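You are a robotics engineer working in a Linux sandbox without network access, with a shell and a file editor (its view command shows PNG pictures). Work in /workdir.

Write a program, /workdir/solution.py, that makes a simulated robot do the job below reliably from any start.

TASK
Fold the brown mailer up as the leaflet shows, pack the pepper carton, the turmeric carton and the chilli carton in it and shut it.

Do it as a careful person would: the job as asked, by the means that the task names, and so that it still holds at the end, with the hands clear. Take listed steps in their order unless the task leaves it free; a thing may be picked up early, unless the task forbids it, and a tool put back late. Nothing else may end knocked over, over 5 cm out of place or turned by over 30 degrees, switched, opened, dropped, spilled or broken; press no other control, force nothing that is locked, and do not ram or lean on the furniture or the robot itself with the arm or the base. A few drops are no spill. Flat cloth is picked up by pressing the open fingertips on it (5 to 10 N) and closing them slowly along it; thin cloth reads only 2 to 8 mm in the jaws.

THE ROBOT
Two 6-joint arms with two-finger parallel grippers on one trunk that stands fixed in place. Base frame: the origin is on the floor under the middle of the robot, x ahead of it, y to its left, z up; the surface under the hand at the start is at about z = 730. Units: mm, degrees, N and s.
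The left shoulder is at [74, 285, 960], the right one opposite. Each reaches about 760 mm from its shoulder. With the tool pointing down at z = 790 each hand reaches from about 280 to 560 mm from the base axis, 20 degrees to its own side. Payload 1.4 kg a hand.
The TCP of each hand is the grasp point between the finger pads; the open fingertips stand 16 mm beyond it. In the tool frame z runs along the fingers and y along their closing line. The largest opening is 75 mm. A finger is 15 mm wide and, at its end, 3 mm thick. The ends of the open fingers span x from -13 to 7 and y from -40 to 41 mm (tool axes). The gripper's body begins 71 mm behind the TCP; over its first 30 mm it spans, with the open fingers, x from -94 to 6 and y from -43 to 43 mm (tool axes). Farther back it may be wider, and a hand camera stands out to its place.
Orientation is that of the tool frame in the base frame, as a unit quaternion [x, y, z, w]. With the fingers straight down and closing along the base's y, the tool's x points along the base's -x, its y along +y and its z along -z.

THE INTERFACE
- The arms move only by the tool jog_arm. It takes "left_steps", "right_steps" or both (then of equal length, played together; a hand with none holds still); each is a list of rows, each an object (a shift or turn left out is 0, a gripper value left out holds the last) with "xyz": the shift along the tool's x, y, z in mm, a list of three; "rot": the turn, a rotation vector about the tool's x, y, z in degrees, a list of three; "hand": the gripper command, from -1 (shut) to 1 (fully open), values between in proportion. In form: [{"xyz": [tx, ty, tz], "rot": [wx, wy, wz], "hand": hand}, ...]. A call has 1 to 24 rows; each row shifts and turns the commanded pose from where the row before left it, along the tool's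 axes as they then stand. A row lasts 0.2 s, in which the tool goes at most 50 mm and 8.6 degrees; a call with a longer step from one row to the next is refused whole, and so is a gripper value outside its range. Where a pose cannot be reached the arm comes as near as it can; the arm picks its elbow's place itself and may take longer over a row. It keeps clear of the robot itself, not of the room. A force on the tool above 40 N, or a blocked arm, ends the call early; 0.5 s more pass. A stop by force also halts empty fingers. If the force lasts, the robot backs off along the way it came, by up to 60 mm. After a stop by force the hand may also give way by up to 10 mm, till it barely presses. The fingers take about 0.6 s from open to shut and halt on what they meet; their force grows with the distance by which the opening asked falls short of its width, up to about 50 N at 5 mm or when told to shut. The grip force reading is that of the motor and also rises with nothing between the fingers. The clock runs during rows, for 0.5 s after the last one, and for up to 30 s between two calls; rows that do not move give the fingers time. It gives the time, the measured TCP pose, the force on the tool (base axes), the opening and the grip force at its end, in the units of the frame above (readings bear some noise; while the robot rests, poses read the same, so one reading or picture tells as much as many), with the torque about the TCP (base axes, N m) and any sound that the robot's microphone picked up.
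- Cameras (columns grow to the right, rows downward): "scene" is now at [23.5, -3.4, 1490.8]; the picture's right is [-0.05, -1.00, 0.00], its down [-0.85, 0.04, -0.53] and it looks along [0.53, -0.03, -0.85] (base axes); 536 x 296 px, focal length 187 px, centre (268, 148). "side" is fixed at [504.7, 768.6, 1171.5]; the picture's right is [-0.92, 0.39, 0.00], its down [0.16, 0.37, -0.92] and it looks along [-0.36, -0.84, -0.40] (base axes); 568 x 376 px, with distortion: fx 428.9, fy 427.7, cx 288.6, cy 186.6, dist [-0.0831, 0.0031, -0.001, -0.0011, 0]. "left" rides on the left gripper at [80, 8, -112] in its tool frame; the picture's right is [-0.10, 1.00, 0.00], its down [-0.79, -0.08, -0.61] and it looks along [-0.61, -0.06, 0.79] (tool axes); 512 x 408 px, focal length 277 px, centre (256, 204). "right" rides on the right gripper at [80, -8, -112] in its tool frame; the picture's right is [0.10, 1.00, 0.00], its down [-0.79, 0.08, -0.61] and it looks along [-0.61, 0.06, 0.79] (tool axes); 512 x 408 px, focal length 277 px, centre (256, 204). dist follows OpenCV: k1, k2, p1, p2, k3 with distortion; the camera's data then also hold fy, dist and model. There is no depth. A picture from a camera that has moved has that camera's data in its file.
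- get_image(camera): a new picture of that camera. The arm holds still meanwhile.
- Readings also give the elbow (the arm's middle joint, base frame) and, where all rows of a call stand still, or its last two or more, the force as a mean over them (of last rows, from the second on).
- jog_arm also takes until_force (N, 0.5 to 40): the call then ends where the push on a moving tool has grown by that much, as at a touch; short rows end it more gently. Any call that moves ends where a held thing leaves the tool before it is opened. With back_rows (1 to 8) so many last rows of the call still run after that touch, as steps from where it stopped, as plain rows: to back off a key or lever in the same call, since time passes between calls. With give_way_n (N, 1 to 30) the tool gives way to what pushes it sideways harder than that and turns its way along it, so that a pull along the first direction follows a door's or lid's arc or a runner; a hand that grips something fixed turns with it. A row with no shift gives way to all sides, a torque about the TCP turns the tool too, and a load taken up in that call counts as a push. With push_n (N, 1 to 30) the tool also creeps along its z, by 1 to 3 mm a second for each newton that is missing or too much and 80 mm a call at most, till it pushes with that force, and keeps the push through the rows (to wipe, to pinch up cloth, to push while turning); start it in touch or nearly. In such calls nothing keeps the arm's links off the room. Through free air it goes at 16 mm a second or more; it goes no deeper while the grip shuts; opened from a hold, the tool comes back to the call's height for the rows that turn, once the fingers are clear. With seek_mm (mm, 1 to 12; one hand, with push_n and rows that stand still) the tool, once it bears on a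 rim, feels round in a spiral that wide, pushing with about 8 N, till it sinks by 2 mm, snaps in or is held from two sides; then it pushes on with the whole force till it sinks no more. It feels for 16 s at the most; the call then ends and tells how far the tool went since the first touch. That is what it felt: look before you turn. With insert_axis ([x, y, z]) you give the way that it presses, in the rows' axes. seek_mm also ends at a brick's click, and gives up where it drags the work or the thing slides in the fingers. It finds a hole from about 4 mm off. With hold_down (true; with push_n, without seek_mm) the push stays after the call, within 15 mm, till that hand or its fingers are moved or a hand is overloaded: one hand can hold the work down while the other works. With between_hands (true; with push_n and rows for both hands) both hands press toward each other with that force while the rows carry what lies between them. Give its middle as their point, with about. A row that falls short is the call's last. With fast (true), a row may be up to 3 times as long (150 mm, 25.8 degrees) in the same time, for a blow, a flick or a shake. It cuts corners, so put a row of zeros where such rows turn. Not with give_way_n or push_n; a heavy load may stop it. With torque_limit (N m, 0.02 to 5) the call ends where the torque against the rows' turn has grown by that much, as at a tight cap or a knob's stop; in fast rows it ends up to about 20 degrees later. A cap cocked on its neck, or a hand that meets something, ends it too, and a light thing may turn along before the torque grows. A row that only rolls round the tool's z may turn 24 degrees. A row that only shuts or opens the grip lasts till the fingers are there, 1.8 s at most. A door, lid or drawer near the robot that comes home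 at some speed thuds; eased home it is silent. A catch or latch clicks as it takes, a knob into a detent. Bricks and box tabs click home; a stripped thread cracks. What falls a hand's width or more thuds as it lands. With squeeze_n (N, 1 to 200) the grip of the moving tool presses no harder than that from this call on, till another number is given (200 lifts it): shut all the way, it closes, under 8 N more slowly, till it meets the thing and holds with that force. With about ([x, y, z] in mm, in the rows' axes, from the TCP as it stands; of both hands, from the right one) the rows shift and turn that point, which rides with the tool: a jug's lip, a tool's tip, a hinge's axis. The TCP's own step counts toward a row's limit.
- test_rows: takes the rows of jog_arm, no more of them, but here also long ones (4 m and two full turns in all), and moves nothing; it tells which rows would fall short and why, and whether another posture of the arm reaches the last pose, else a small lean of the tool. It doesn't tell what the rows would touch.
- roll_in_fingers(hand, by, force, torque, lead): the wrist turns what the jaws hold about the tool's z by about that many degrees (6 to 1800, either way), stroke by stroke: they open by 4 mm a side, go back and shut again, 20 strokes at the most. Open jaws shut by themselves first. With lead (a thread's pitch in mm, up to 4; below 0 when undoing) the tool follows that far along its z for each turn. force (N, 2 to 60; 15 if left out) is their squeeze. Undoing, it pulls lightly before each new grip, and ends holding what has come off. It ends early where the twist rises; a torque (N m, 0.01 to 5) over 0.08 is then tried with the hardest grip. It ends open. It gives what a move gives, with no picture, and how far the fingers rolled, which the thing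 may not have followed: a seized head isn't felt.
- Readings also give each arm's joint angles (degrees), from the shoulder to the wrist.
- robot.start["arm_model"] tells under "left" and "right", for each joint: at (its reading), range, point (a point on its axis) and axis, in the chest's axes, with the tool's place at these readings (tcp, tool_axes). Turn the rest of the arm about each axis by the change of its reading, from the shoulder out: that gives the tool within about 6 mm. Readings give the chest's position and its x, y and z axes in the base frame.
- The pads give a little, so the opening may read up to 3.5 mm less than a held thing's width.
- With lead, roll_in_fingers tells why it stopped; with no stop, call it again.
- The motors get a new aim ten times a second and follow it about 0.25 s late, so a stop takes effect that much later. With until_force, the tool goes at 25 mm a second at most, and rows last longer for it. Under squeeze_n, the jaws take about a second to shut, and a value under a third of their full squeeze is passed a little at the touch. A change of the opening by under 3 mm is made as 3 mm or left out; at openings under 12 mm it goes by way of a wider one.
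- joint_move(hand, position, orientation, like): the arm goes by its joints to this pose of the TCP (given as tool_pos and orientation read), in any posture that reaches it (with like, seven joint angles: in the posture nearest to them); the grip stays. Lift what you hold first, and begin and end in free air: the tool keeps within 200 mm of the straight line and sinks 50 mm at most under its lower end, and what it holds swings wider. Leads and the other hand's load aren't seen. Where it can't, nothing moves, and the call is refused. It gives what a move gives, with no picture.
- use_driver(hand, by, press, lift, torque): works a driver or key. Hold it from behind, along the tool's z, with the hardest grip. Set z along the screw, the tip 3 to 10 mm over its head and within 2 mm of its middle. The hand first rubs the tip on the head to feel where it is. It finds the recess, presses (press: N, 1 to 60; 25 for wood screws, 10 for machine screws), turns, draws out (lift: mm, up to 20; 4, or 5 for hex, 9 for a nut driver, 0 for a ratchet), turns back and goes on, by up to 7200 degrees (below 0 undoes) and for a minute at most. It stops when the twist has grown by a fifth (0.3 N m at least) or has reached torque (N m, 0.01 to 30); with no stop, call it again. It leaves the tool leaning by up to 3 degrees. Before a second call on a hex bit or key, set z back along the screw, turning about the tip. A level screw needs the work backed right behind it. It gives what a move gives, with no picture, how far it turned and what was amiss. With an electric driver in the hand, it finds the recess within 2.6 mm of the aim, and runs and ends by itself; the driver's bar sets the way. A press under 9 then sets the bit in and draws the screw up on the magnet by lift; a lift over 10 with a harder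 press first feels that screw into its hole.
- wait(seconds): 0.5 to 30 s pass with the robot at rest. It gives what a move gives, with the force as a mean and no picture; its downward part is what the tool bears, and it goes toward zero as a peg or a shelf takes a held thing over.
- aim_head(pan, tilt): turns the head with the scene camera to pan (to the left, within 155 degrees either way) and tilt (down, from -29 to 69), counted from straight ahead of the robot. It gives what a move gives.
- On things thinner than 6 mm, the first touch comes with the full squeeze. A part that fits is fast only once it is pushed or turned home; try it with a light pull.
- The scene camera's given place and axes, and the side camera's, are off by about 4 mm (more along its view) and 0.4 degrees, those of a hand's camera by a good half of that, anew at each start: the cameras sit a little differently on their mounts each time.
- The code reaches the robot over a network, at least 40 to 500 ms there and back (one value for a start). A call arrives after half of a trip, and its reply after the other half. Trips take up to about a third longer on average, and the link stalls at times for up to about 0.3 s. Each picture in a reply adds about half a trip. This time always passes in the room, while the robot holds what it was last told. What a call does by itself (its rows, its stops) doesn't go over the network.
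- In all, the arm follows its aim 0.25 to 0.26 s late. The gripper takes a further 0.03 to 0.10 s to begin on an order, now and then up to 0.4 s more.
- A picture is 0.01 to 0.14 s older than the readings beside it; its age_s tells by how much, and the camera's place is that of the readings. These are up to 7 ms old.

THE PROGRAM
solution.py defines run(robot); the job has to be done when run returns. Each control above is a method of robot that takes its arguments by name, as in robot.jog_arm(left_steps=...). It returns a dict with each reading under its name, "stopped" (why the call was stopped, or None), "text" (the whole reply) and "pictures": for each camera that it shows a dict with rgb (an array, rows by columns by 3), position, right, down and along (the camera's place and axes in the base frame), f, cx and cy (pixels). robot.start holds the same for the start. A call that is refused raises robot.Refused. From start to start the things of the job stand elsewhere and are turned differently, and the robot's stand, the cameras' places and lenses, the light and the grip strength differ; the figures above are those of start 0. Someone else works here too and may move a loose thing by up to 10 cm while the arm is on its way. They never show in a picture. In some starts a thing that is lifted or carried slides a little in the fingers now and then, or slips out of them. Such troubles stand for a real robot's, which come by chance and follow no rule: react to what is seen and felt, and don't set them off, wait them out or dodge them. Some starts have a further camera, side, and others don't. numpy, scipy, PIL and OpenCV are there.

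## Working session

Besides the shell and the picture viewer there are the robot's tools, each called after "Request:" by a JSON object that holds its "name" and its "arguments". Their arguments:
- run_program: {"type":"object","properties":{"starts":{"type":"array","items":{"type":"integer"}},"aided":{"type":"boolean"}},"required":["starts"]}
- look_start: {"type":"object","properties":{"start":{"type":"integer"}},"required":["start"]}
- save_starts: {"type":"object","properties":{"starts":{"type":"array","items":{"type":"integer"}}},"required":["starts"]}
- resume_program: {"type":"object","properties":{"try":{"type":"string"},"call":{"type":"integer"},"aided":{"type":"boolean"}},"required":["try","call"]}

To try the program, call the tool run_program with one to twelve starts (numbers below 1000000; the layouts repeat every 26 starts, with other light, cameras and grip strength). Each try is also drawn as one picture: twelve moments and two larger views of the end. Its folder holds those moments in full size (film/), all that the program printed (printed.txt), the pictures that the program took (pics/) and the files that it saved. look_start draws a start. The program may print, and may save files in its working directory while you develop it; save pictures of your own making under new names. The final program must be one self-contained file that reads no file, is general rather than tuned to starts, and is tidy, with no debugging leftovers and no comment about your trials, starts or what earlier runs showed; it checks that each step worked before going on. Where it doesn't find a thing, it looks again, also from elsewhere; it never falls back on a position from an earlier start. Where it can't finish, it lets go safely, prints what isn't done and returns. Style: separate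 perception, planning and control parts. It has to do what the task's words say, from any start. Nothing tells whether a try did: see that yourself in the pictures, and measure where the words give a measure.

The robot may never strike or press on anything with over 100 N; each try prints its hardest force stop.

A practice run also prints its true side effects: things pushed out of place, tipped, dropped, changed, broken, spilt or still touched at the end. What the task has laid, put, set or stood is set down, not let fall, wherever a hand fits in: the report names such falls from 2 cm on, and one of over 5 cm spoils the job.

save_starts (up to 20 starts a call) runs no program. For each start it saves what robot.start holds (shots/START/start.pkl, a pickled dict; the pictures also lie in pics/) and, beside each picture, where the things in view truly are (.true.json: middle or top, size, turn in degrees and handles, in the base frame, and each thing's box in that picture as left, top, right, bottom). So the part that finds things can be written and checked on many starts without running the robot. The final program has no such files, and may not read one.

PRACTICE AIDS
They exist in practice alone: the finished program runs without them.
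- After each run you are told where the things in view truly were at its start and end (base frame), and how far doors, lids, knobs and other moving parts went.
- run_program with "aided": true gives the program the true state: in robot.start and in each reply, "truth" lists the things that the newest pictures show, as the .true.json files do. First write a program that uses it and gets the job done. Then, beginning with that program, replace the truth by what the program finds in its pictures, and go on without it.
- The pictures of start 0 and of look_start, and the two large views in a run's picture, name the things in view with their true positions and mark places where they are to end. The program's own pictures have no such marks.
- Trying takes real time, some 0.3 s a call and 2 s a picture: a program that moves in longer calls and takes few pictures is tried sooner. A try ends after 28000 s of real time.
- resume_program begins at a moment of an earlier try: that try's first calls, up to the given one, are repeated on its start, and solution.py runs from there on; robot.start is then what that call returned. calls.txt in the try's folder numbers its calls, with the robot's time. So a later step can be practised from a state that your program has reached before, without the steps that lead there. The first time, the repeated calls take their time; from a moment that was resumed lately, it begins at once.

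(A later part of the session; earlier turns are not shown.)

```bash
cd /workdir && ls runs/062_start1010 && cat runs/062_start1010/printed.txt && ls runs/062_start1010/film && wc -l runs/062_start1010/calls.txt && sed -n 1,30p runs/062_start1010/calls.txt | cut -c1-260
```

```text
calls.txt
film
film.png
pics
printed.txt
solution.py
While clearing the board: stopped in row 2 (left hand): the force on the tool passed its limit at 52 N (the readings are from after the stop); the commanded pose is now the measured one.
While packing the turmeric carton: the turmeric carton is not found on the board.
While shutting the lid: the mailer is not where it was.
Stopped: shutting the lid did not work.
Not done: shutting the lid.
00_0s.png
01_42s.png
02_66s.png
03_102s.png
04_149s.png
05_216s.png
06_275s.png
07_383s.png
08_516s.png
09_676s.png
10_758s.png
11_874s.png
415 runs/062_start1010/calls.txt
1 2.9 s jog_arm
2 4.2 s aim_head
3 4.6 s get_image
4 6.3 s get_image
5 7.0 s get_image
6 11.3 s jog_arm
7 11.6 s get_image
8 12.1 s get_image
9 15.1 s jog_arm
10 15.4 s get_image
11 15.9 s get_image
12 22.9 s jog_arm
13 23.2 s get_image
14 25.3 s jog_arm
15 26.9 s jog_arm
16 28.6 s jog_arm
17 29.7 s jog_arm
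18 31.7 s jog_arm
19 33.4 s jog_arm
20 35.6 s jog_arm
21 38.6 s jog_arm
22 39.0 s get_image
23 39.5 s get_image
24 41.7 s jog_arm
25 42.0 s get_image
26 42.5 s get_image
27 46.1 s jog_arm
28 46.4 s get_image
29 48.6 s jog_arm
30 49.0 s get_image
```

```bash
cd /workdir && cat src/drive.py src/world.py src/arms.py; cat tools/tile.py
```

```text
# ----------------------------------------------------------------------------------------------------------------------
# Control
# ----------------------------------------------------------------------------------------------------------------------

class Driver:
    """Turns aims and joint paths into the robot's rows."""
    ROWS, ROW_MM, ROW_DEG = 24, 48.0, 8.3

    def __init__(self, robot):
        self.robot = robot
        self.arms = {side: Arm(side, robot.start) for side in (RIGHT, LEFT)}
        self.heard = ''

    def note(self, reply):
        for arm in self.arms.values():
            arm.read(reply)
        self.heard += str(reply.get('heard') or '')

    def sounds(self):
        """What was heard since this was last asked."""
        heard, self.heard = self.heard, ''
        return heard

    def move(self, ways, speed=60.0, rest=0):
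        """Each hand goes through its aims on straight lines; the hands pass aims of the same number together."""
        ways = {s: [self.arms[s].nearest(aim) for aim in (w if isinstance(w, list) else [w])] for s, w in ways.items()}
        count = max(map(len, ways.values()))
        ways = {s: [self.arms[s].aim] + w + w[-1:] * (count - len(w)) for s, w in ways.items()}
        paths = {s: [] for s in ways}
        for k in range(count):
            rows = max(self.rows_between(w[k], w[k + 1], speed) for w in ways.values())
            for s, w in ways.items():
                for t in np.arange(1, rows + 1) / rows:
                    aim = w[k].towards(w[k + 1], t)
                    q = self.arms[s].solve(aim)
                    if self.arms[s].kin.margin(q) < 0:
                        raise NoWay(f'the {self.arms[s].name} hand does not reach {aim.point.round()}')
                    paths[s].append((q, aim.opening))
        self.play(paths, rest)
        for s, w in ways.items():
            self.arms[s].aim = w[-1]

    @staticmethod
    def rows_between(a, b, speed):
        way = np.linalg.norm(b.point - a.point) + np.linalg.norm(b.force - a.force) + abs(b.opening - a.opening) / 3
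        return max(1, int(np.ceil(max(way / (0.2 * speed), np.linalg.norm(rotvec(a.R.T @ b.R)) / 6.0) - 1e-6)))

    def play(self, paths, rest=0):
        """Runs lists of (joint angles, opening), one entry a row or more where the step is too long."""
        count = max(map(len, paths.values())) + rest
        paths = {s: p + p[-1:] * (count - len(p)) for s, p in paths.items()}
        rows = {s: [] for s in paths}
        for k in range(count):
            poses = {s: self.arms[s].kin.fk(p[k][0]) for s, p in paths.items()}
            steps = {s: inv(self.arms[s].command) @ T for s, T in poses.items()}
            parts = 1 + int(max(self.haste(D, paths[s][max(k - 1, 0)][0], paths[s][k][0]) for s, D in steps.items()))
            for s, D in steps.items():
                rows[s] += self.split(self.arms[s], D, parts, paths[s][k][1], paths[s][-1][1])
                self.arms[s].command = poses[s]
        total = len(next(iter(rows.values())))
        size = int(np.ceil(total / np.ceil(total / self.ROWS)))
        for k in range(0, total, size):
            reply = self.robot.jog_arm(**{self.arms[s].name + '_steps': r[k:k + size] for s, r in rows.items()})
            self.note(reply)
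            hitch = reply['stopped'] or next((key for key in reply if 'out of reach' in key), None)
            if hitch:
                for s in rows:
                    self.arms[s].sent_opening = self.arms[s].width
                    self.arms[s].forget()
                raise (Slip if 'left the tool' in hitch else Trouble if reply['stopped'] else NoWay)(hitch)

    def haste(self, step, before, after):
        """How many rows a step is worth; an elbow that is almost straight has to go slowly."""
        elbow = max(min(before[2], after[2]), 20)
        shift, turn = np.linalg.norm(step[:3, 3]) / self.ROW_MM, np.linalg.norm(rotvec(step[:3, :3])) / self.ROW_DEG
        return max(shift * max(50 / elbow, 1) ** 2, turn, 5 * abs(after[2] - before[2]) / elbow)

    @staticmethod
    def split(arm, D, parts, opening, last_opening):
        turn = rotvec(D[:3, :3]) / parts
        rows = [{'xyz': (from_rotvec(turn * k).T @ D[:3, 3] / parts).round(4).tolist(), 'rot': turn.round(5).tolist()}
                for k in range(parts)]
        change = abs(opening - arm.sent_opening)
        if change >= 3 or (change > 0.5 and opening == last_opening):
            rows[0]['hand'] = float(np.clip(opening / 37.5 - 1, -1, 1))
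            arm.sent_opening = opening
        return rows

    def wait(self, seconds):
        self.note(self.robot.wait(seconds=seconds))


def panel_points(step=9.0):
    """Points spread over each panel and along its rim."""
    out = {}
    for name, (_, _, _, outline) in PANELS.items():
        rim = [a + (b - a) * t for a, b in zip(outline, np.roll(outline, -1, 0))
               for t in np.arange(0, 1, step / max(step, np.linalg.norm(b - a)))]
        lo, hi = outline.min(0), outline.max(0)
        contour = outline[:, :2].astype(np.float32)
        grid = [(u, v, 0.0) for u in np.arange(lo[0], hi[0], 1.6 * step) for v in np.arange(lo[1], hi[1], 1.6 * step)
                if cv2.pointPolygonTest(contour, (float(u), float(v)), True) > 4]
        out[name] = np.array(rim + grid)
    return out


PANEL_POINTS = panel_points()
SUFFIX = {RIGHT: 'R', LEFT: 'L'}
LOWEST = 'the lowest corner of the fingertips'
BOARD, BOARD_Z, BOARD_THICKNESS = np.array([900.0, 360.0]), 740.0, 10.0
CARTON = np.array([40.0, 62.0, 17.0])
CARTON_TOP = np.array([(u, v, 0.5) for u in (-0.5, 0, 0.5) for v in (-0.5, -0.17, 0.17, 0.5)]) * CARTON
CARTON_RIM = np.array([(u, v, 0) for u, v in product(np.linspace(-0.5, 0.5, 21), repeat=2) if max(abs(u), abs(v)) == 0.5]) * CARTON
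CARTON_CORNERS = np.array([(u, v, z) for u in (-0.5, 0.5) for v in (-0.5, 0.5) for z in (-0.5, 0.5)]) * CARTON


class World:
    """What is known of the things on the board. The board's y points away from the robot."""
    LEAFLET_GAP, LEAFLET_LEAN = 28.0, np.radians(30)

    def __init__(self):
        self.board = self.mailer = None
        self.angles = {name: 0.0 for name in PANELS if name != 'base'}
        self.cartons, self.packed = {}, {}

    def note_carton(self, name, place=None):
        """A carton lies on the board, or in the mailer, with which it then rides; without a place it is lost from sight."""
        self.cartons.pop(name, None)
        self.packed.pop(name, None)
        if place is not None:
            local = inv(self.mailer) @ place
            if (np.abs(local[:2, 3]) < [72, 36]).all():
                self.packed[name] = local
            else:
                self.cartons[name] = place

    def board_margin(self, points):
        """How far inside the board's edge these points are."""
        return (BOARD / 2 - np.abs((points[..., :2] - self.board[:2, 3]) @ self.board[:2, :2])).min(-1)

    def headroom(self, points):
        """How far points are above the board and in front of the leaflet."""
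        height = points[:, 2] - BOARD_Z
        return height if self.board is None else np.minimum(height, self.before_leaflet(points) * np.cos(self.LEAFLET_LEAN))

    def before_leaflet(self, points):
        """How far points could go before they meet the leaflet, which leans back behind the board's far edge."""
        _, y, z = apply(inv(self.board), points).T
        return BOARD[1] / 2 + self.LEAFLET_GAP - y + z * np.tan(self.LEAFLET_LEAN)

    def card(self, frame=None):
        """Points all over the mailer, where it is or at another pose."""
        frame, folds = self.mailer if frame is None else frame, panel_frames(self.angles)
        return np.concatenate([apply(frame @ folds[name], points) for name, points in PANEL_POINTS.items()])

    def obstacles(self, but=None, frame=None):
        """Points on all that stands above the board; one carton may be left out, and the mailer put elsewhere."""
        points = [np.zeros((0, 3)) if self.mailer is None else self.card(frame)]
        points = np.concatenate(points + [apply(T, CARTON_TOP) for name, T in self.cartons.items() if name != but])
        return points[points[:, 2] > BOARD_Z + 4]

    def lid_slope(self):
        return self.angles['back'] + self.angles['lid']

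    def locked(self, side):
        """Whether a side wall stands by itself: one that is not latched springs half open."""
        return self.angles['outer' + SUFFIX[side]] > 80

    def free_to_roll(self, side):
        """Whether a side wall would pass the lid's wing, and its top come down on the back ear and not shut it out."""
        wing = 'wing' + SUFFIX[side]
        return self.angles['back'] > 79 and apply(panel_frames(self.angles)[wing], PANEL_POINTS[wing])[:, 1].min() > 41

    def loose_flaps(self):
        """The creases that a passing hand can turn."""
        ears = [ear + S for side, S in SUFFIX.items() for ear in ('fear', 'bear') if not self.locked(side)]
        return ['lid', 'tuck', 'wingR', 'wingL'] + ears + ['front', 'back'] * (len(ears) == 4)


class Hand:
    """Aims of one hand, written for the right one: the left one's are mirrored in u. The frame may be a mirror image too."""

    def __init__(self, frame, side, lean=(0, 0), camera=-45.0, tip=TIP, opening=0.0):
        self.frame, self.side = frame, side
        self.usual = dict(lean=lean, camera=camera, tip=tip, opening=opening)

    def __call__(self, u, v, z, force=(0, 0, 0), **changes):
        style = {**self.usual, **changes}
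        (lean_u, lean_v), s = style['lean'], self.side
        camera = style['camera'] if s == RIGHT else 180 - style['camera']
        R = from_rotvec([-lean_v, s * lean_u, 0]) @ rot(Z, camera) @ np.diag([1.0, -1.0, -1.0])
        if style['tip'] is LOWEST:
            tip = TIP + np.clip(-8 * R[2], -1, 1) * [7, 3 + style['opening'] / 2, 0]
        else:
            tip = np.array(style['tip'], float) * [1, s, 1]
        F = self.frame[:3, :3]
        flip = [1, np.sign(np.linalg.det(F)), 1]
        return Aim(apply(self.frame, [s * u, v, z]), F @ R * flip, tip * flip, F @ (np.array(force, float) * [s, 1, 1]), float(style['opening']))


RIGHT, LEFT = 1, -1
TIP = np.array([0.0, 0.0, 16.0])


class Trouble(Exception):
    """A step that cannot be carried on as planned."""


class NoWay(Trouble):
    """A place to which a hand finds no way."""


class Slip(Trouble):
    """A move that ended because something left the fingers."""


class Failure(Exception):
    """A step that did not work for all its tries."""


@dataclass
class Aim:
    """Where a point of the hand shall be, how the hand is turned and opened, and how hard it pushes there."""
    point: np.ndarray
    R: np.ndarray
    tip: np.ndarray = field(default_factory=TIP.copy)
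    force: np.ndarray = field(default_factory=lambda: np.zeros(3))
    opening: float = 0.0

    def pose(self):
        return pose(self.R, self.point - self.R @ self.tip)

    def moved(self, shift):
        return replace(self, point=self.point + shift, force=np.zeros(3))

    def backed(self, way):
        return self.moved(-way * self.R[:, 2])

    def sunk(self, depth):
        return replace(self, point=self.point - depth * Z)

    def pushing(self, force):
        return replace(self, force=self.force + force)

    def opened(self, opening):
        return replace(self, opening=float(opening))

    def towards(self, goal, t):
        mix = lambda a, b: a + (b - a) * t
        return Aim(mix(self.point, goal.point), self.R @ from_rotvec(t * rotvec(self.R.T @ goal.R)),
                   mix(self.tip, goal.tip), mix(self.force, goal.force), mix(self.opening, goal.opening))


class Arm:
    """One arm: its geometry as calibrated, and what it was last told."""
    STIFFNESS = np.array([280.0, 280.0, 280.0, 22.0, 20.0, 15.0])
    USUAL = np.array([10.0, 40.0, 95.0, 35.0, 75.0, 0.0])

    def __init__(self, side, start):
        self.side = side
        self.name = 'right' if side == RIGHT else 'left'
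        self.kin = Kinematics(start['arm_model'][self.name], np.array(start['chest position']))
        self.carry()
        along, right = unit([-0.61, 0.061 * side, 0.792]), unit([0.1 * side, 1, 0])
        self.eye_design = pose(np.column_stack([right, np.cross(along, right), along]), [80, -8 * side, -111.5])
        self.set_errors(np.zeros(24))
        self.read(start)
        self.sent_opening = self.width
        self.forget()

    def carry(self, *load):
        """From now on these solids, given in the tool's frame, ride with the hand."""
        self.shape, self.loaded = ArmShape(self.kin, self.side, load), bool(load)

    def set_errors(self, errors):
        """Six numbers each: the foot's pose, the joints' offsets, how these change with the angle, and the camera's seat."""
        self.errors = errors
        foot, self.zeros, self.slopes, seat = errors.reshape(4, 6)
        self.mount = nudge(self.kin.base, foot)
        self.eye = self.eye_design @ nudge(np.zeros(3), seat)

    def recalibrate(self, errors):
        """Takes a new calibration; the hand stays where it is, so its aim changes."""
        q = self.solve(replace(self.aim, force=np.zeros(3)))
        self.set_errors(errors)
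        T = self.pose_at(q)
        self.aim = replace(self.aim, point=apply(T, self.aim.tip), R=T[:3, :3])

    def swing(self, q):
        return np.sin(np.radians(q - self.USUAL))

    def offsets(self, q):
        return self.zeros + self.slopes * self.swing(q)

    def read(self, reply):
        n = self.name
        self.reading = pose(Rot.from_quat(reply[n + '_orientation']).as_matrix(), reply[n + '_tool_pos'])
        self.width = reply[n + '_gripper_width']
        self.force = np.array(reply.get(n + '_mean force', reply[n + '_contact_force']))

    def forget(self):
        """Take the measured pose for the commanded one."""
        self.command = self.reading.copy()
        self.rest_at(self.joints(), self.sent_opening)

    def rest_at(self, q, opening):
        T = self.pose_at(q)
        self.aim = Aim(apply(T, TIP), T[:3, :3], opening=opening)

    def joints(self):
        return self.kin.ik(self.reading)

    def pose_at(self, q):
        return self.mount @ self.kin.fk(q + self.offsets(q))

    def where(self, tip=None):
        """Where a point of the hand is by the readings."""
        return apply(self.pose_at(self.joints()), self.aim.tip if tip is None else tip)

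    def bears_down(self):
        return self.force[2] > 8

    def solve(self, aim):
        """The joint command for an aim, its push included."""
        q = self.kin.ik(inv(self.mount) @ aim.pose())
        if aim.force.any():
            q = q + np.degrees(self.kin.torques(q, apply(inv(self.mount), aim.point), aim.force) / self.STIFFNESS)
        return q - self.offsets(q - self.offsets(q))

    def margin(self, aim):
        return self.kin.margin(self.solve(aim))

    def nearest(self, aim):
        """The aim, with the hand leaned about its point as little as the joints need."""
        if self.margin(aim) > 1.5:
            return aim
        leaned = lambda turn: replace(aim, R=from_rotvec(turn) @ aim.R)
        turn, _ = climb(lambda turn: min(self.margin(leaned(turn)), 2) - 0.2 * np.linalg.norm(turn), np.zeros(3), [4, 4, 4])
        return leaned(turn) if np.linalg.norm(turn) < 11 else aim

    def solids(self, q, opening):
        return self.shape.solids(q + self.offsets(q), opening, self.mount)
import sys,glob,os
from PIL import Image, ImageDraw
d='/workdir/runs/'+sys.argv[1]; want=list(map(int,sys.argv[3:]))
calls=[l.split() for l in open(d+'/calls.txt') if 'get_image' in l]
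files=[f for f in sorted(glob.glob(d+'/pics/*.png')) if not os.path.basename(f).startswith('000')]
calls=calls[-len(files):]
m={int(c[0]):(f,c[1]) for c,f in zip(calls,files)}
ims=[(c,)+m[c] for c in want]; cols=3 if len(ims)<=9 else 4
o=Image.new('RGB',(512*cols,408*((len(ims)+cols-1)//cols)))
for i,(c,f,t) in enumerate(ims):
    im=Image.open(f).convert('RGB'); ImageDraw.Draw(im).text((4,4),f'{c} {t}s {os.path.basename(f)}',fill=(255,255,0))
    o.paste(im,((i%cols)*512,(i//cols)*408))
o.save(f'/workdir/v/{sys.argv[2]}.png')
```

```bash
cd /workdir && awk '$2>440 && $2<560' runs/062_start1010/calls.txt | tr '\n' ';'; python3 tools/tile.py 062_start1010 a 3 13 22 23 25 26
```

```text
220 440.1 s jog_arm;221 444.5 s jog_arm;222 444.8 s get_image;223 446.1 s jog_arm;224 448.8 s jog_arm;225 450.0 s jog_arm;226 454.1 s jog_arm;227 455.8 s jog_arm;228 459.1 s jog_arm;229 459.4 s get_image;230 459.9 s get_image;231 462.6 s jog_arm;232 466.4 s jog_arm;233 466.7 s get_image;234 468.4 s jog_arm;235 471.2 s jog_arm;236 472.9 s jog_arm;237 478.0 s jog_arm;238 478.3 s get_image;239 479.6 s jog_arm;240 482.3 s jog_arm;241 483.5 s jog_arm;242 486.6 s jog_arm;243 490.7 s jog_arm;244 492.3 s jog_arm;245 494.4 s jog_arm;246 494.7 s get_image;247 495.2 s get_image;248 499.9 s jog_arm;249 500.3 s get_image;250 500.8 s get_image;251 504.6 s jog_arm;252 504.9 s get_image;253 505.4 s get_image;254 508.4 s jog_arm;255 508.7 s get_image;256 509.2 s get_image;257 510.3 s get_image;258 514.1 s jog_arm;259 515.5 s aim_head;260 515.8 s get_image;261 516.8 s get_image;262 517.3 s get_image;263 519.4 s jog_arm;264 521.0 s jog_arm;265 524.5 s jog_arm;266 524.9 s get_image;267 525.3 s get_image;268 527.3 s jog_arm;269 527.7 s get_image;270 528.2 s get_image;271 530.2 s jog_arm;272 535.7 s jog_arm;273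 536.0 s get_image;274 538.9 s jog_arm;275 540.5 s jog_arm;276 542.2 s jog_arm;277 544.4 s jog_arm;278 546.6 s jog_arm;279 546.9 s get_image;280 548.5 s jog_arm;281 554.2 s jog_arm;282 554.6 s get_image;283 556.6 s jog_arm;284 558.2 s jog_arm;285 559.6 s jog_arm;
```

View /workdir/v/a.png

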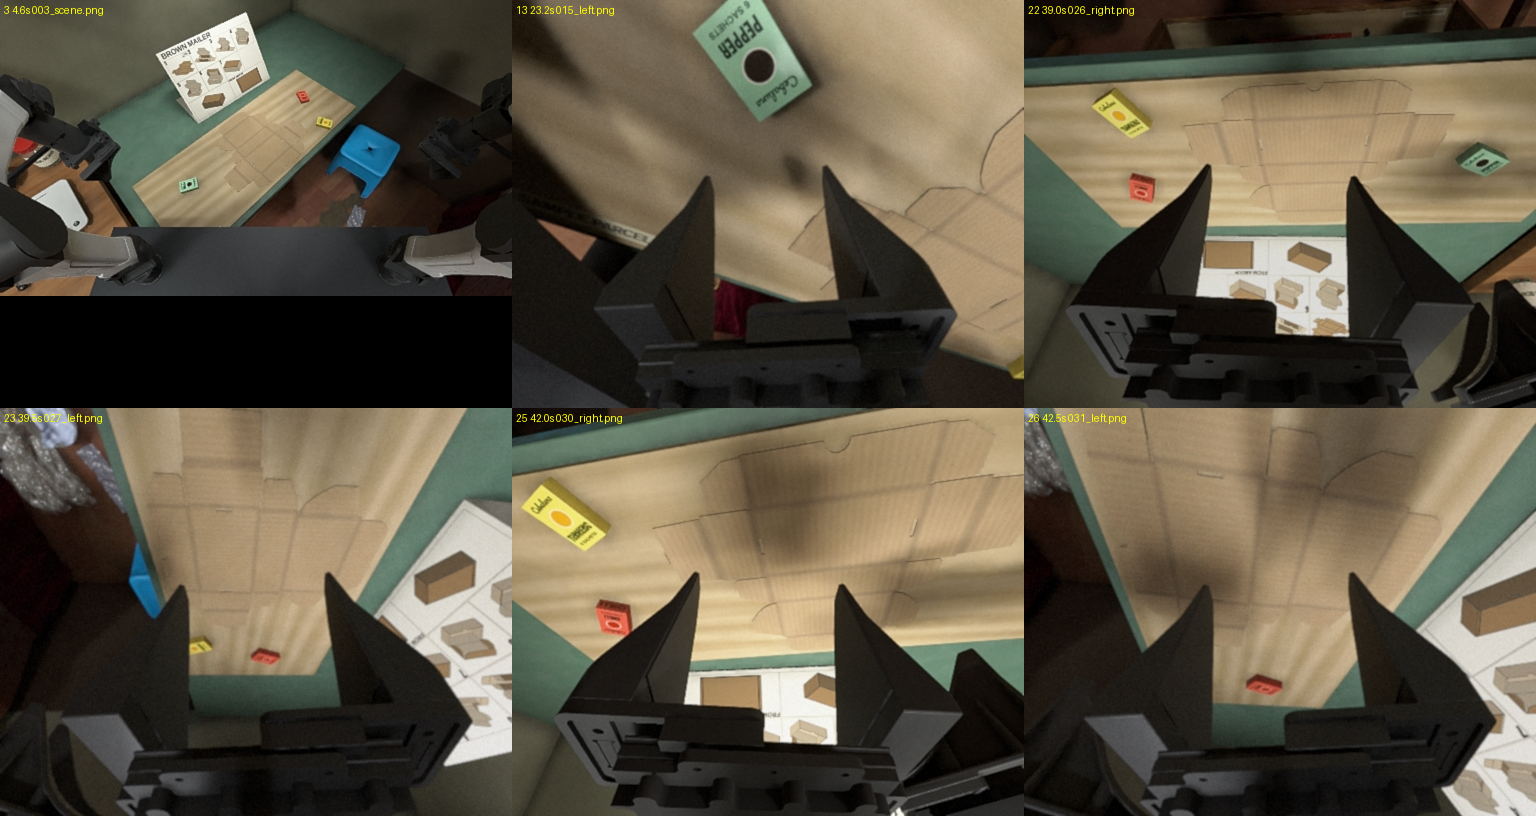

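```bash
cd /workdir && python3 tools/tile.py 062_start1010 a 222 229 230 233 238 246 247 249 250
```

```text
(no output)
```

View /workdir/v/a.png

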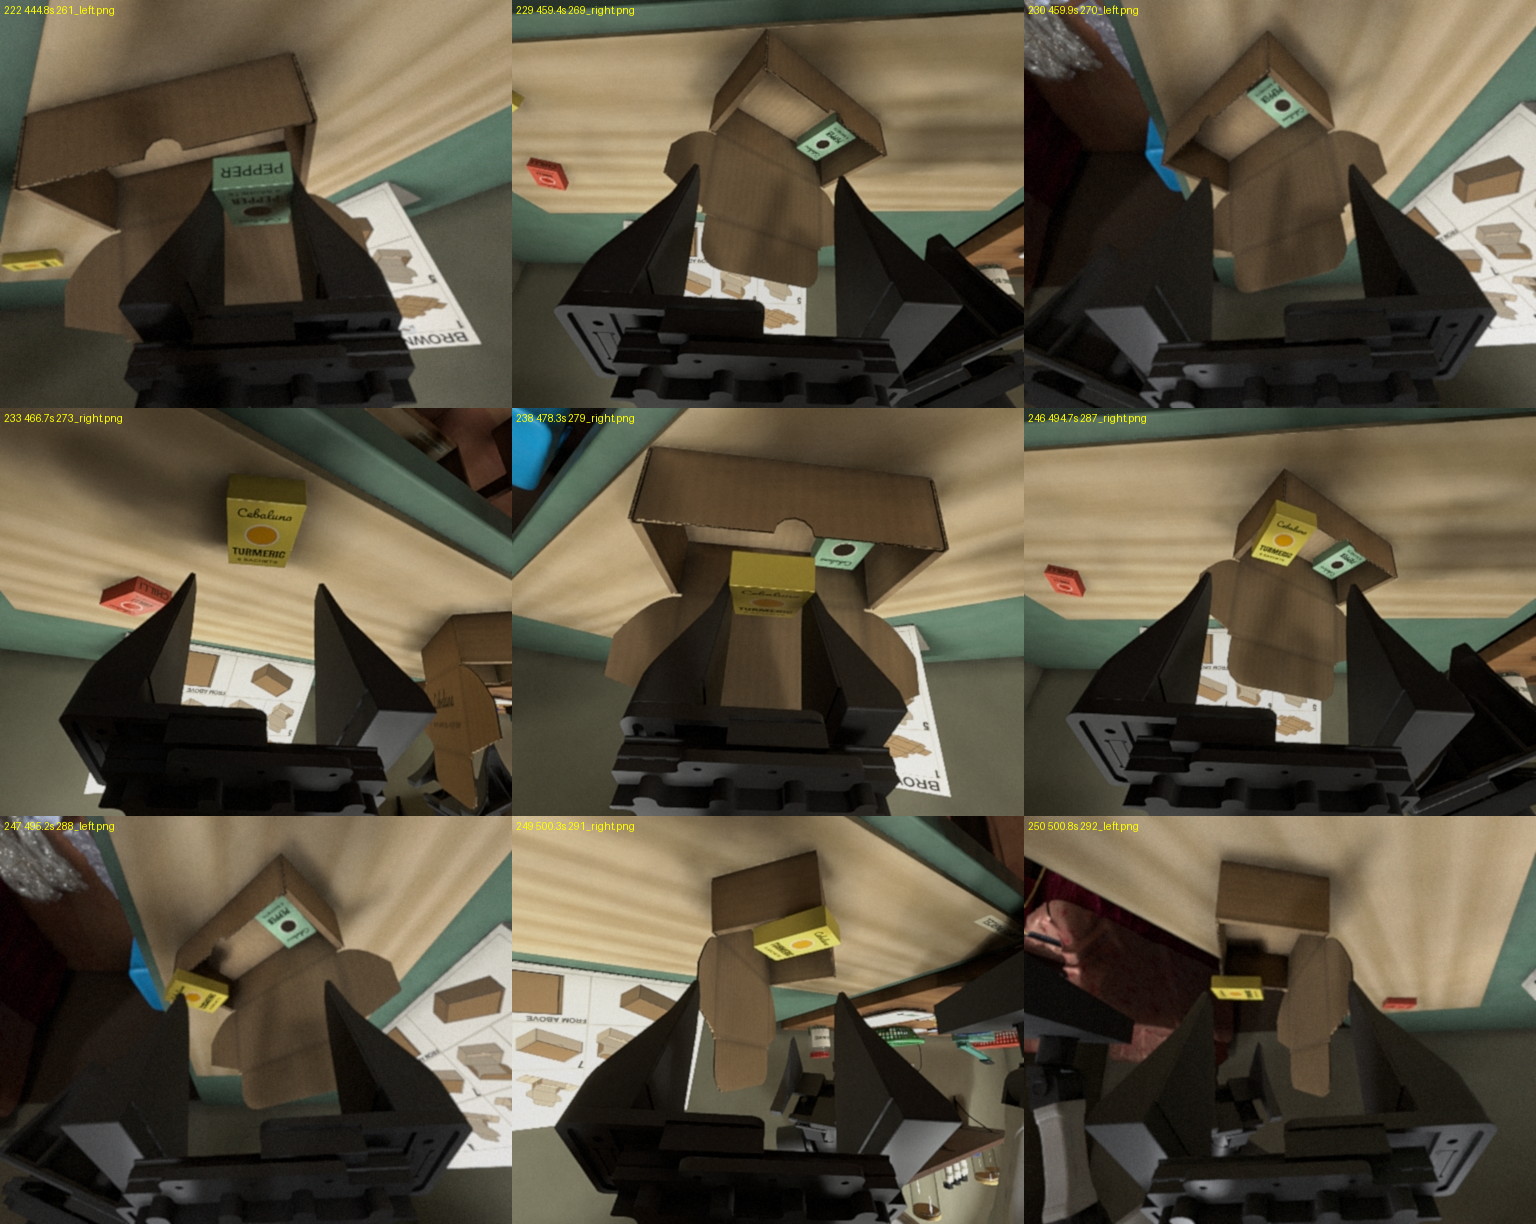

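```bash
cd /workdir && sed -n 120,202p src/strokes.py; cat src/blank.py; grep -h "left the tool" runs/*/printed.txt | cut -c1-150 | sort | uniq -c | sort -rn | head -20; grep -l "left the tool" runs/*/printed.txt
```

```text
        under = [hand(228, -10, 24), hand(214, -10, 7), hand(180, -8, 7)]
        roll = [key(8, 6, (45, -10)), key(22, 20, (45, -14)), key(45, 41, (42, -20)), key(68, 60, (34, -26), 20), key(85, 80, (24, -28), 50),
                key(86, 110, (20, -28), 50)]
        shut = [Key(hand(79, -6, 27, lean=(10, -28), opening=26)), Key(self.wall_clamp(side, 0, 24), {'outer' + S: 90, 'top' + S: 88, 'inner' + S: 92})]
        return under, roll, shut

    def over_wall(self, side):
        """The inner finger's way onto a side wall that has sprung half open."""
        hand = self.hand(side, camera=-90, lean=(34, -28), opening=50, tip=(0, 26, 16))
        return [Key(hand(u, -6, z)) for u, z in ((98, 80), (92, 58), (55, 56))]

    def wall_clamp(self, side, tilt, opening=0, force=(0, 0, 0)):
        """A side wall between the fingers, which are tilted inwards: the outer one lies on its top, the inner one presses its foot."""
        slant = np.radians(tilt)
        beyond = (52 - self.CLAMP_Z) * np.tan(slant)
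        u = 88 + beyond - max(opening, 8 + beyond) / 2 / np.cos(slant)
        return self.hand(side, camera=-90, lean=(-tilt, -28))(u, -6, self.CLAMP_Z, opening=opening, force=force)

    def row_finger(self, side, u, z, opening=44, push=0, lean=0):
        """The inner finger's pad, with a side wall between the open fingers."""
        return self.hand(side, camera=-90, lean=(lean, -32), opening=opening, tip=(0, opening / 2, 16))(u, 1, z, force=(push, 0, 0))

    def row_squeeze(self, side, z):
        """The inner finger pushes the cartons off a side wall till the outer one meets it, and lets go. The right wing needs more room."""
        opening = 21 + 3 * side
        away = self.row_finger(side, 91 - opening, z + 13, 36)
        return self.row_finger(side, 85.5 - opening, z, opening, -4, 3), [self.row_finger(side, 89 - opening, z, 36), away, away.backed(65)]

    def lid_frame(self, slope, back=None):
        """The frame of the lid's crease: u along it, z along the lid and v out of its outer face."""
        back = np.radians(self.world.angles['back'] if back is None else back)
        return self.world.mailer @ pose(rot(X, slope - 90), [0, 46 + 52 * np.cos(back), 52 * np.sin(back)])

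    def lid_hand(self, side, slope):
        return Hand(self.lid_frame(slope), side, lean=(70, 0), camera=0)

    def lid_grip(self, side, slope, opening=0.0):
        """The lid between the fingers, from its side."""
        return self.lid_hand(side, slope)(59, 0, 29, opening=opening)

    def lid_prop(self, side, upright):
        """A fingertip's way in under the tuck of a lid that leans over the mailer, and up with it."""
        tuck, slope = np.radians(self.world.angles['tuck']), self.world.lid_slope()
        along, inward = np.array([0, -np.sin(tuck), np.cos(tuck)]), -np.array([0, np.cos(tuck), np.sin(tuck)])

        def key(slope, gap):
            spot = apply(self.lid_frame(slope), 90 * Z + 32 * along + gap * inward)
            aim = Hand(pose(self.world.mailer[:3, :3], spot), side, (74, -4), -90)(52, 0, 0)
            return Key(aim, {'lid': slope - self.world.angles['back']})

        return [key(slope, 24)] + [key(step, 9) for step in np.linspace(slope, min(slope, upright), 5)]

    def lid_release(self, side, slope):
        """The front finger gives way to the wing as it springs back, and the hand draws off sideways."""
        hand = self.lid_hand(side, slope)
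        wide, out = hand(59, 2, 29, tip=(0, -28, 16), opening=56), hand.frame[:3, 1]
        return [hand(59, 0, 29), wide, wide.backed(45).moved(4 * out), wide.backed(75).moved(8 * out)]

    def wing(self, side, slope):
        """The back finger's way round a wing's crease; it ends with the wing squeezed flat onto the lid."""
        hand, wing = self.lid_hand(side, slope), 'wing' + SUFFIX[side]

        def key(angle, radius, opening):
            c, s = np.cos(np.radians(angle)), np.sin(np.radians(angle))
            push = max(angle, 0) / 55 * (opening > 30)
            return Key(hand(77 + radius * c + 2 * s, 2 * c - radius * s, 44 - max(angle - 90, 0) / 7, force=(-push * s, -push * c, 0),
                            tip=(0, opening / 2 + 1, 16), opening=opening), {wing: max(angle, 0)})

        return [key(-40, 32, 50), key(0, 32, 50), key(45, 32, 52), key(90, 32, 56), key(125, 31, 52), key(150, 27, 34), key(165, 22, 16),
                Key(self.lid_grip(side, slope), {wing: 172})]

    def tuck(self, side, slope, tuck, opening, lean=0, push=0.0):
        """The front finger on the tuck's outer face, with the other finger behind the lid."""
        lid, c, s = self.lid_frame(slope), np.cos(np.radians(tuck)), np.sin(np.radians(tuck))
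        point = apply(lid, [0, 2 * c - 33 * s, 90 + 33 * c + 2 * s])
        hand = Hand(pose(self.world.mailer[:3, :3] @ rot(X, lean), point), side, (25, 0), 0, (7, opening / 2 + 1, 16), opening)
        return Key(replace(hand(12, 0, 0), force=-push * lid[:3, :3] @ [0, c, s]), {'lid': slope - self.world.angles['back'], 'tuck': max(tuck, 0)})

    def lid_top(self, side, slope, opening, lean, force):
        """The back finger on the lid's outer face."""
        frame = pose(self.world.mailer[:3, :3] @ rot(X, lean), apply(self.lid_frame(slope), [0, 1.5, 58]))
        aim = Hand(frame, side, (25, 0), 0, (7, -opening / 2 - 1, 16), opening)(12, 0, 0)
        return Key(replace(aim, force=-force * Z), {'lid': slope - self.world.angles['back'], 'tuck': 92})


def mirrored(points):
    return [(-u, v) for u, v in points]


def symmetric(half):
    return half + mirrored(half[::-1])


def make_panels():
    """The blank, flat: name -> (parent, hinge point, hinge axis, outline). u points right, v to the lid."""
    notch = [(10.5, -98), (9.1, -92.8), (5.2, -88.9), (0.01, -87.5)]
    tuck = [(75, 188), (75, 216), (72.3, 226), (65, 233.3), (55, 236)]
    panels = {
        'base': (None, (0, 0), X, symmetric([(85.5, -46), (85.5, 46)])),
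        'front': ('base', (0, -46), -X, symmetric([(83, -46), (83, -98)] + notch)),
        'back': ('base', (0, 46), X, symmetric([(83, 46), (83, 98)])),
        'lid': ('back', (0, 98), X, symmetric([(77, 98), (77, 188)])),
        'tuck': ('lid', (0, 188), X, symmetric(tuck))}
    ear = [(83, 48.5), (121, 48.5), (125, 52), (125, 80), (96, 96), (83, 96.5)]
    wing = [(77, 101), (85, 102.5), (95, 107), (105, 116), (114, 127), (121, 138), (121, 168), (77, 183)]
    inner = [(143, -43), (192.5, -40.5), (192.5, -9), (194.5, -8), (194.5, 8), (192.5, 9), (192.5, 40.5), (143, 43)]
    for side, s in (('R', 1), ('L', -1)):
        for name, parent, u, outline in (
                ('fear', 'front', 83, [(u, -v) for u, v in ear]), ('bear', 'back', 83, ear), ('wing', 'lid', 77, wing),
                ('outer', 'base', 85.5, [(85.5, -47), (138, -47), (138, 47), (85.5, 47)]),
                ('top', 'outer' + side, 138, [(138, -43.5), (143, -43.5), (143, 43.5), (138, 43.5)]),
                ('inner', 'top' + side, 143, inner)):
            panels[name + side] = (parent, (s * u, 0), -s * Y, outline if s > 0 else mirrored(outline))
    return {n: (p, np.array([*h, 0.0]), a, np.array([[*q, 0.0] for q in o])) for n, (p, h, a, o) in panels.items()}


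PANELS = make_panels()


def panel_frames(angles):
    """Where each panel's flat outline goes in the mailer's frame at these fold angles."""
    frames = {}
    for name, (parent, hinge, axis, _) in PANELS.items():
        frames[name] = np.eye(4) if parent is None else frames[parent] @ turn_about(hinge, axis, angles.get(name, 0.0))
    return frames


def make_labels():
    image = np.full((1000, 1000), -1, np.int16)
    for k, (_, _, _, outline) in enumerate(PANELS.values()):
        cv2.fillPoly(image, [np.int32((outline[:, :2] + 250) * 32)], k, shift=4)
    return image


LABELS = make_labels()


def panel_at(points):
    """The number of the panel at these points of the flat blank, or -1."""
    cells = np.clip(np.rint((points[..., :2] + 250) * 2), 0, 999).astype(int)
    return LABELS[cells[..., 1], cells[..., 0]]
      1 While shutting the lid: stopped in row 9 (left hand): the held thing left the tool; the commanded pose is now the measured one.
      1 While shutting the lid: stopped in row 3 (left hand): the held thing left the tool; the commanded pose is now the measured one.
      1 While shutting the lid: stopped in row 1 (left hand): the held thing left the tool; the commanded pose is now the measured one.
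      1 While packing the pepper carton: stopped in row 5 (left hand): the held thing left the tool; the commanded pose is now the measured one.
      1 While looking again: stopped in row 13 (right hand): the held thing left the tool; the commanded pose is now the measured one.
runs/047_start32/printed.txt
runs/053_start65/printed.txt
runs/053_start76/printed.txt
runs/054_start97/printed.txt
runs/055_start118/printed.txt
```

```bash
cd /workdir && cat src/x_dev.py; cat tools/mk.sh; for r in runs/062_*; do echo $r; cat $r/printed.txt | cut -c1-160; done
```

```text
import pickle, zlib, time, traceback, sys
np.set_printoptions(suppress=True, precision=1, linewidth=160)
TRUE_NAMES = {'front wall': 'front', 'back wall': 'back', 'lid': 'lid', 'tuck flap': 'tuck'}
for _s in ('left', 'right'):
    for _a, _b in (('front ear', 'fear'), ('back ear', 'bear'), ('lid wing', 'wing'), ('outer wall', 'outer'), ('wall top', 'top'), ('inner wall', 'inner')):
        TRUE_NAMES[f'{_s} {_a}'] = _b + _s[0].upper()


class Stop(Exception):
    pass


class Spy:
    """Wraps the robot: logs calls and keeps the newest truth."""
    def __init__(self, robot):
        self.robot, self.start, self.Refused = robot, robot.start, robot.Refused
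        self.things, self.log, self.last, self.before, self.fresh = {}, [], robot.start, 0, set()
        self.see(robot.start)

    def see(self, r):
        for t in r.get('truth') or []:
            self.things[t['name']] = t

    def __getattr__(self, name):
        def call(**k):
            r = getattr(self.robot, name)(**k)
            self.see(r)
            if 'time' in r: self.last = r
            keep = {a: b for a, b in r.items() if a not in ('text', 'pictures')}
            if name == 'get_image':
                self.fresh |= {t['name'] for t in r.get('truth') or []}
                shot = r['pictures'][k['camera']]
                if shot: keep['shot'] = {a: b for a, b in shot.items() if a != 'rgb'}
            self.log.append(dict(call=name, args=k, reply=keep))
            return r
        return call

    def calls(self):
        return self.before + len(self.log)

    def angles(self):
        return {TRUE_NAMES[n[13:]]: t['now'] for n, t in self.things.items() if 'now' in t and n[13:] in TRUE_NAMES}

    def pose(self, name, z):
        t = self.things[name]
        return level(t['centre'][0], t['centre'][1], t['yaw'], z)


def state_of(job):
    tr = job.eyes.tracker
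    return dict(arms={s: (a.command, a.aim.__dict__, a.sent_opening, a.errors, a.reading, a.width) for s, a in job.arms.items()},
                world=pickle.loads(pickle.dumps(job.world.__dict__)), cov=tr.cov.copy(), fits=dict(tr.fits),
                own={k: v for k, v in job.__dict__.items() if isinstance(v, (int, float, str, bool, set, type(None))) and not k.startswith('x_')})


def restore(job, state):
    job.world.__dict__.update(state['world'])
    job.__dict__.update(state['own'])
    job.eyes.tracker.cov, job.eyes.tracker.fits = state['cov'], state['fits']
    for s, (command, aim, opening, errors, reading, width) in state['arms'].items():
        a = job.arms[s]
        a.set_errors(errors)
        a.command, a.aim, a.sent_opening, a.reading, a.width = command, Aim(**aim), opening, reading, width


class DevJob(Job):
    def __init__(self, robot):
        self.spy = Spy(robot)
        self.x_mock = type(robot).__name__ == 'Mock'
        super().__init__(self.spy)
        self.shown, self.looks, self.trace, self.x_depth = {}, [], open('trace.txt', 'w'), 0
        if self.x_mock:
            return robot.attach(self)
        eyes, tracker = self.eyes, self.eyes.tracker
        picture, update, find, play = eyes.picture, tracker.update, eyes.find_cartons, self.driver.play

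        def picture2(side=None, *a):
            p = picture(side, *a)
            p.call, p.readings = len(self.spy.log) - 1, {s: (a.reading, a.width) for s, a in self.arms.items()}
            return p

        def update2(pictures, far=False, or_else=None):
            state, unsure = state_of(self), [n for n, d in tracker.doubts(tracker.cov).items() if d > 3]
            t0 = time.process_time()
            ok = update(pictures, far, or_else)
            fresh = {TRUE_NAMES.get(n[13:]) for n in self.spy.fresh}
            self.looks.append(dict(state=state, pictures=[(p.call, p.arm and p.arm.side, p.readings) for p in pictures], things=dict(self.spy.things), fresh=fresh, ok=ok))
            s = f'look{len(self.looks) - 1} {"".join(p.arm.name[0] if p.arm else "s" for p in pictures)} {tracker.share:.2f}{" FAR" * far}{"" if ok else " REJECTED"} {time.process_time() - t0:.1f}s'
            if ok and 'brown mailer' in self.spy.things:
                D, A, doubts = inv(self.spy.pose('brown mailer', 741)) @ self.world.mailer, self.spy.angles(), tracker.doubts(tracker.cov)
                s += f' dM{np.r_[D[:2, 3], heading(D)]}'
                s += ''.join(f' {n}{"" if n in fresh else "?"}={A[n]:.0f}:{self.world.angles[n] - A[n]:+.0f}' + (f'~{doubts[n]:.0f}' if doubts[n] > 3 else '')
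                             for n in A if n in unsure or (n in fresh and abs(self.world.angles[n] - A[n]) > 4))
                self.spy.fresh = set()
            self.say(s, False)
            return ok

        def find2(pictures, *a, **k):
            found = find(pictures, *a, **k)
            try:
                tell(found)
            except Exception as e:
                self.say(f'DEVERR {e!r}', False)
            return found

        def tell(found):
            s = 'cartons'
            for n, d in found.items():
                s += f' {n} ~{d:.0f}'
                if n + ' carton' in self.spy.things:
                    T = self.spy.pose(n + ' carton', 748)
                    C = self.world.cartons[n] if n in self.world.cartons else self.world.mailer @ self.world.packed[n]
                    D, B = inv(T) @ C, inv(self.spy.pose('brown mailer', 741)) @ T
                    s += f' at{T[:2, 3]} d{np.r_[(C - T)[:2, 3], wrap(2 * heading(D)) / 2]}'
                    if np.abs(B[:2, 3]).max() < 80: s += f' BOX{np.r_[B[:2, 3], wrap(2 * heading(B)) / 2, self.spy.things[n + " carton"]["centre"][2]]}'
            self.say(s, False)

        def play2(*a):
            try:
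                play(*a)
            finally:
                st = [f for f in traceback.extract_stack() if f.name not in ('play2', 'move', 'ensure', '<lambda>', 'stroke', 'bear_down')]
                self.say('/'.join(f.name for f in st[-2:]))

        eyes.picture, tracker.update, eyes.find_cartons, self.driver.play = picture2, update2, find2, play2

    def say(self, tag, moved=True):
        s = f"#{self.spy.calls()} {self.spy.last['time']:.0f}s {tag}"
        if moved and 'brown mailer' in self.spy.things:
            ang = {n: a for n, a in self.spy.angles().items() if abs(a - self.shown.get(n, 0)) > 1.6}
            self.shown.update(ang)
            t, M = self.spy.things['brown mailer'], self.world.mailer
            s += f" M{t['centre'][0]:.0f},{t['centre'][1]:.0f},{t['yaw']:.0f}" + (f" tilt{t['tilt']}" if t['tilt'] else '') + ''.join(f' {n}={a:.0f}' for n, a in ang.items())
            for side, arm in self.arms.items():
                if M is not None and (arm.name + '_steps') in self.spy.log[-1]['args'] and 'reach' not in tag:
                    f = np.array([side, 1, 1])
                    s += f" |{arm.name[0]} {(apply(inv(M), arm.where()) * f).round(0)} e{(M[:3, :3].T @ (arm.where() - arm.aim.point) * f).round(0) if 0 else ''} F{(M[:3, :3].T @ arm.force * f).round(0)} w{arm.width:.0f}".replace('. ', ' ').replace('.]', ']').replace(' e ', ' ')
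            if self.spy.last.get('heard'): s += f" HEARD {self.spy.last['heard']}"
        print(s, file=self.trace, flush=True)

    def ensure(self, what, done, action, tries=3):
        def action2():
            n = self.spy.calls()
            if self.x_mock:
                print('==', what)
            else:
                self.say(f'== {what}', False)
                if self.x_depth == 1:
                    print(f"#{n} {self.spy.last['time']:.0f}s {what}")
                    pickle.dump(dict(state_of(self), things=self.spy.things, calls=n, model=self.spy.start['arm_model'], key=self.spy.last['left_tool_pos']), open(f'cp_{n:03d}.pkl', 'wb'))
            if STOP and STOP in what:
                raise Stop()
            try:
                action()
            except Trouble as t:
                self.say(f'TROUBLE {t}', False)
                raise
        self.x_depth += 1
        try:
            super().ensure(what, done, action2, tries)
        finally:
            self.x_depth -= 1

    def save(self):
        pickle.dump({'log': self.spy.log, 'start': {k: v for k, v in self.spy.start.items() if k != 'pictures'}, 'looks': self.looks, 'before': self.spy.before}, open('log.pkl', 'wb'))


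def run(robot):
    states = pickle.loads(zlib.decompress(bytes.fromhex(RESUME))) if RESUME else []
    state = min(states, key=lambda s: np.abs(np.subtract(s['key'], robot.start['left_tool_pos'])).sum()) if states else None
    if state:
        robot.start.setdefault('arm_model', state['model'])
        robot.start['truth'] = list(state['things'].values())
    job = DevJob(robot)
    if state:
        restore(job, state)
        job.spy.before = state['calls']
    try:
        (EXPERIMENT or Job.work)(job)
        print('ALL DONE', job.spy.last['time'])
    except Stop:
        print('stopped', job.spy.last['time'])
    except Exception:
        print("CRASH", " < ".join(f"{f.name}:{f.lineno}" for f in traceback.extract_tb(sys.exc_info()[2])[::-1][:6]), repr(sys.exc_info()[1]))
    if not job.x_mock:
        job.save()
#!/bin/bash
# mk.sh: final program.  mk.sh dev [STOP] [run:call ...]: with the practice wrapper
cd /workdir
parts="src/kin.py src/blank.py src/solid.py src/arms.py src/world.py src/pic.py src/track.py src/cartons.py src/route.py src/stage.py src/strokes.py src/drive.py src/job.py"
if [ "$1" = dev ]; then
python3 - "${@:2}" > /tmp/x_head.py <<'Q'
import sys,glob,pickle,zlib
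stop=sys.argv[1] if len(sys.argv)>1 and sys.argv[1]!='-' else ''
S=[]
for a in sys.argv[2:]:
    r,c=a.split(':'); S.append(pickle.load(open(glob.glob(f'/workdir/runs/{r}/cp_{int(c):03d}.pkl')[0],'rb')))
print(f'\nEXPERIMENT=None\nSTOP={stop!r}\nRESUME={zlib.compress(pickle.dumps(S)).hex() if S else ""!r}')
Q
cat $parts /tmp/x_head.py src/x_dev.py $EXP > solution.py
else cat $parts src/main.py > solution.py; fi
python3 -c "import ast;ast.parse(open('/workdir/solution.py').read())"; date
runs/062_start1001
runs/062_start1002
runs/062_start1003
runs/062_start1004
runs/062_start1005
runs/062_start1006
runs/062_start1007
runs/062_start1008
runs/062_start1009
runs/062_start1010
While clearing the board: stopped in row 2 (left hand): the force on the tool passed its limit at 52 N (the readings are from after the stop); the commanded pos
While packing the turmeric carton: the turmeric carton is not found on the board.
While shutting the lid: the mailer is not where it was.
Stopped: shutting the lid did not work.
Not done: shutting the lid.
runs/062_start1011
runs/062_start1012
```

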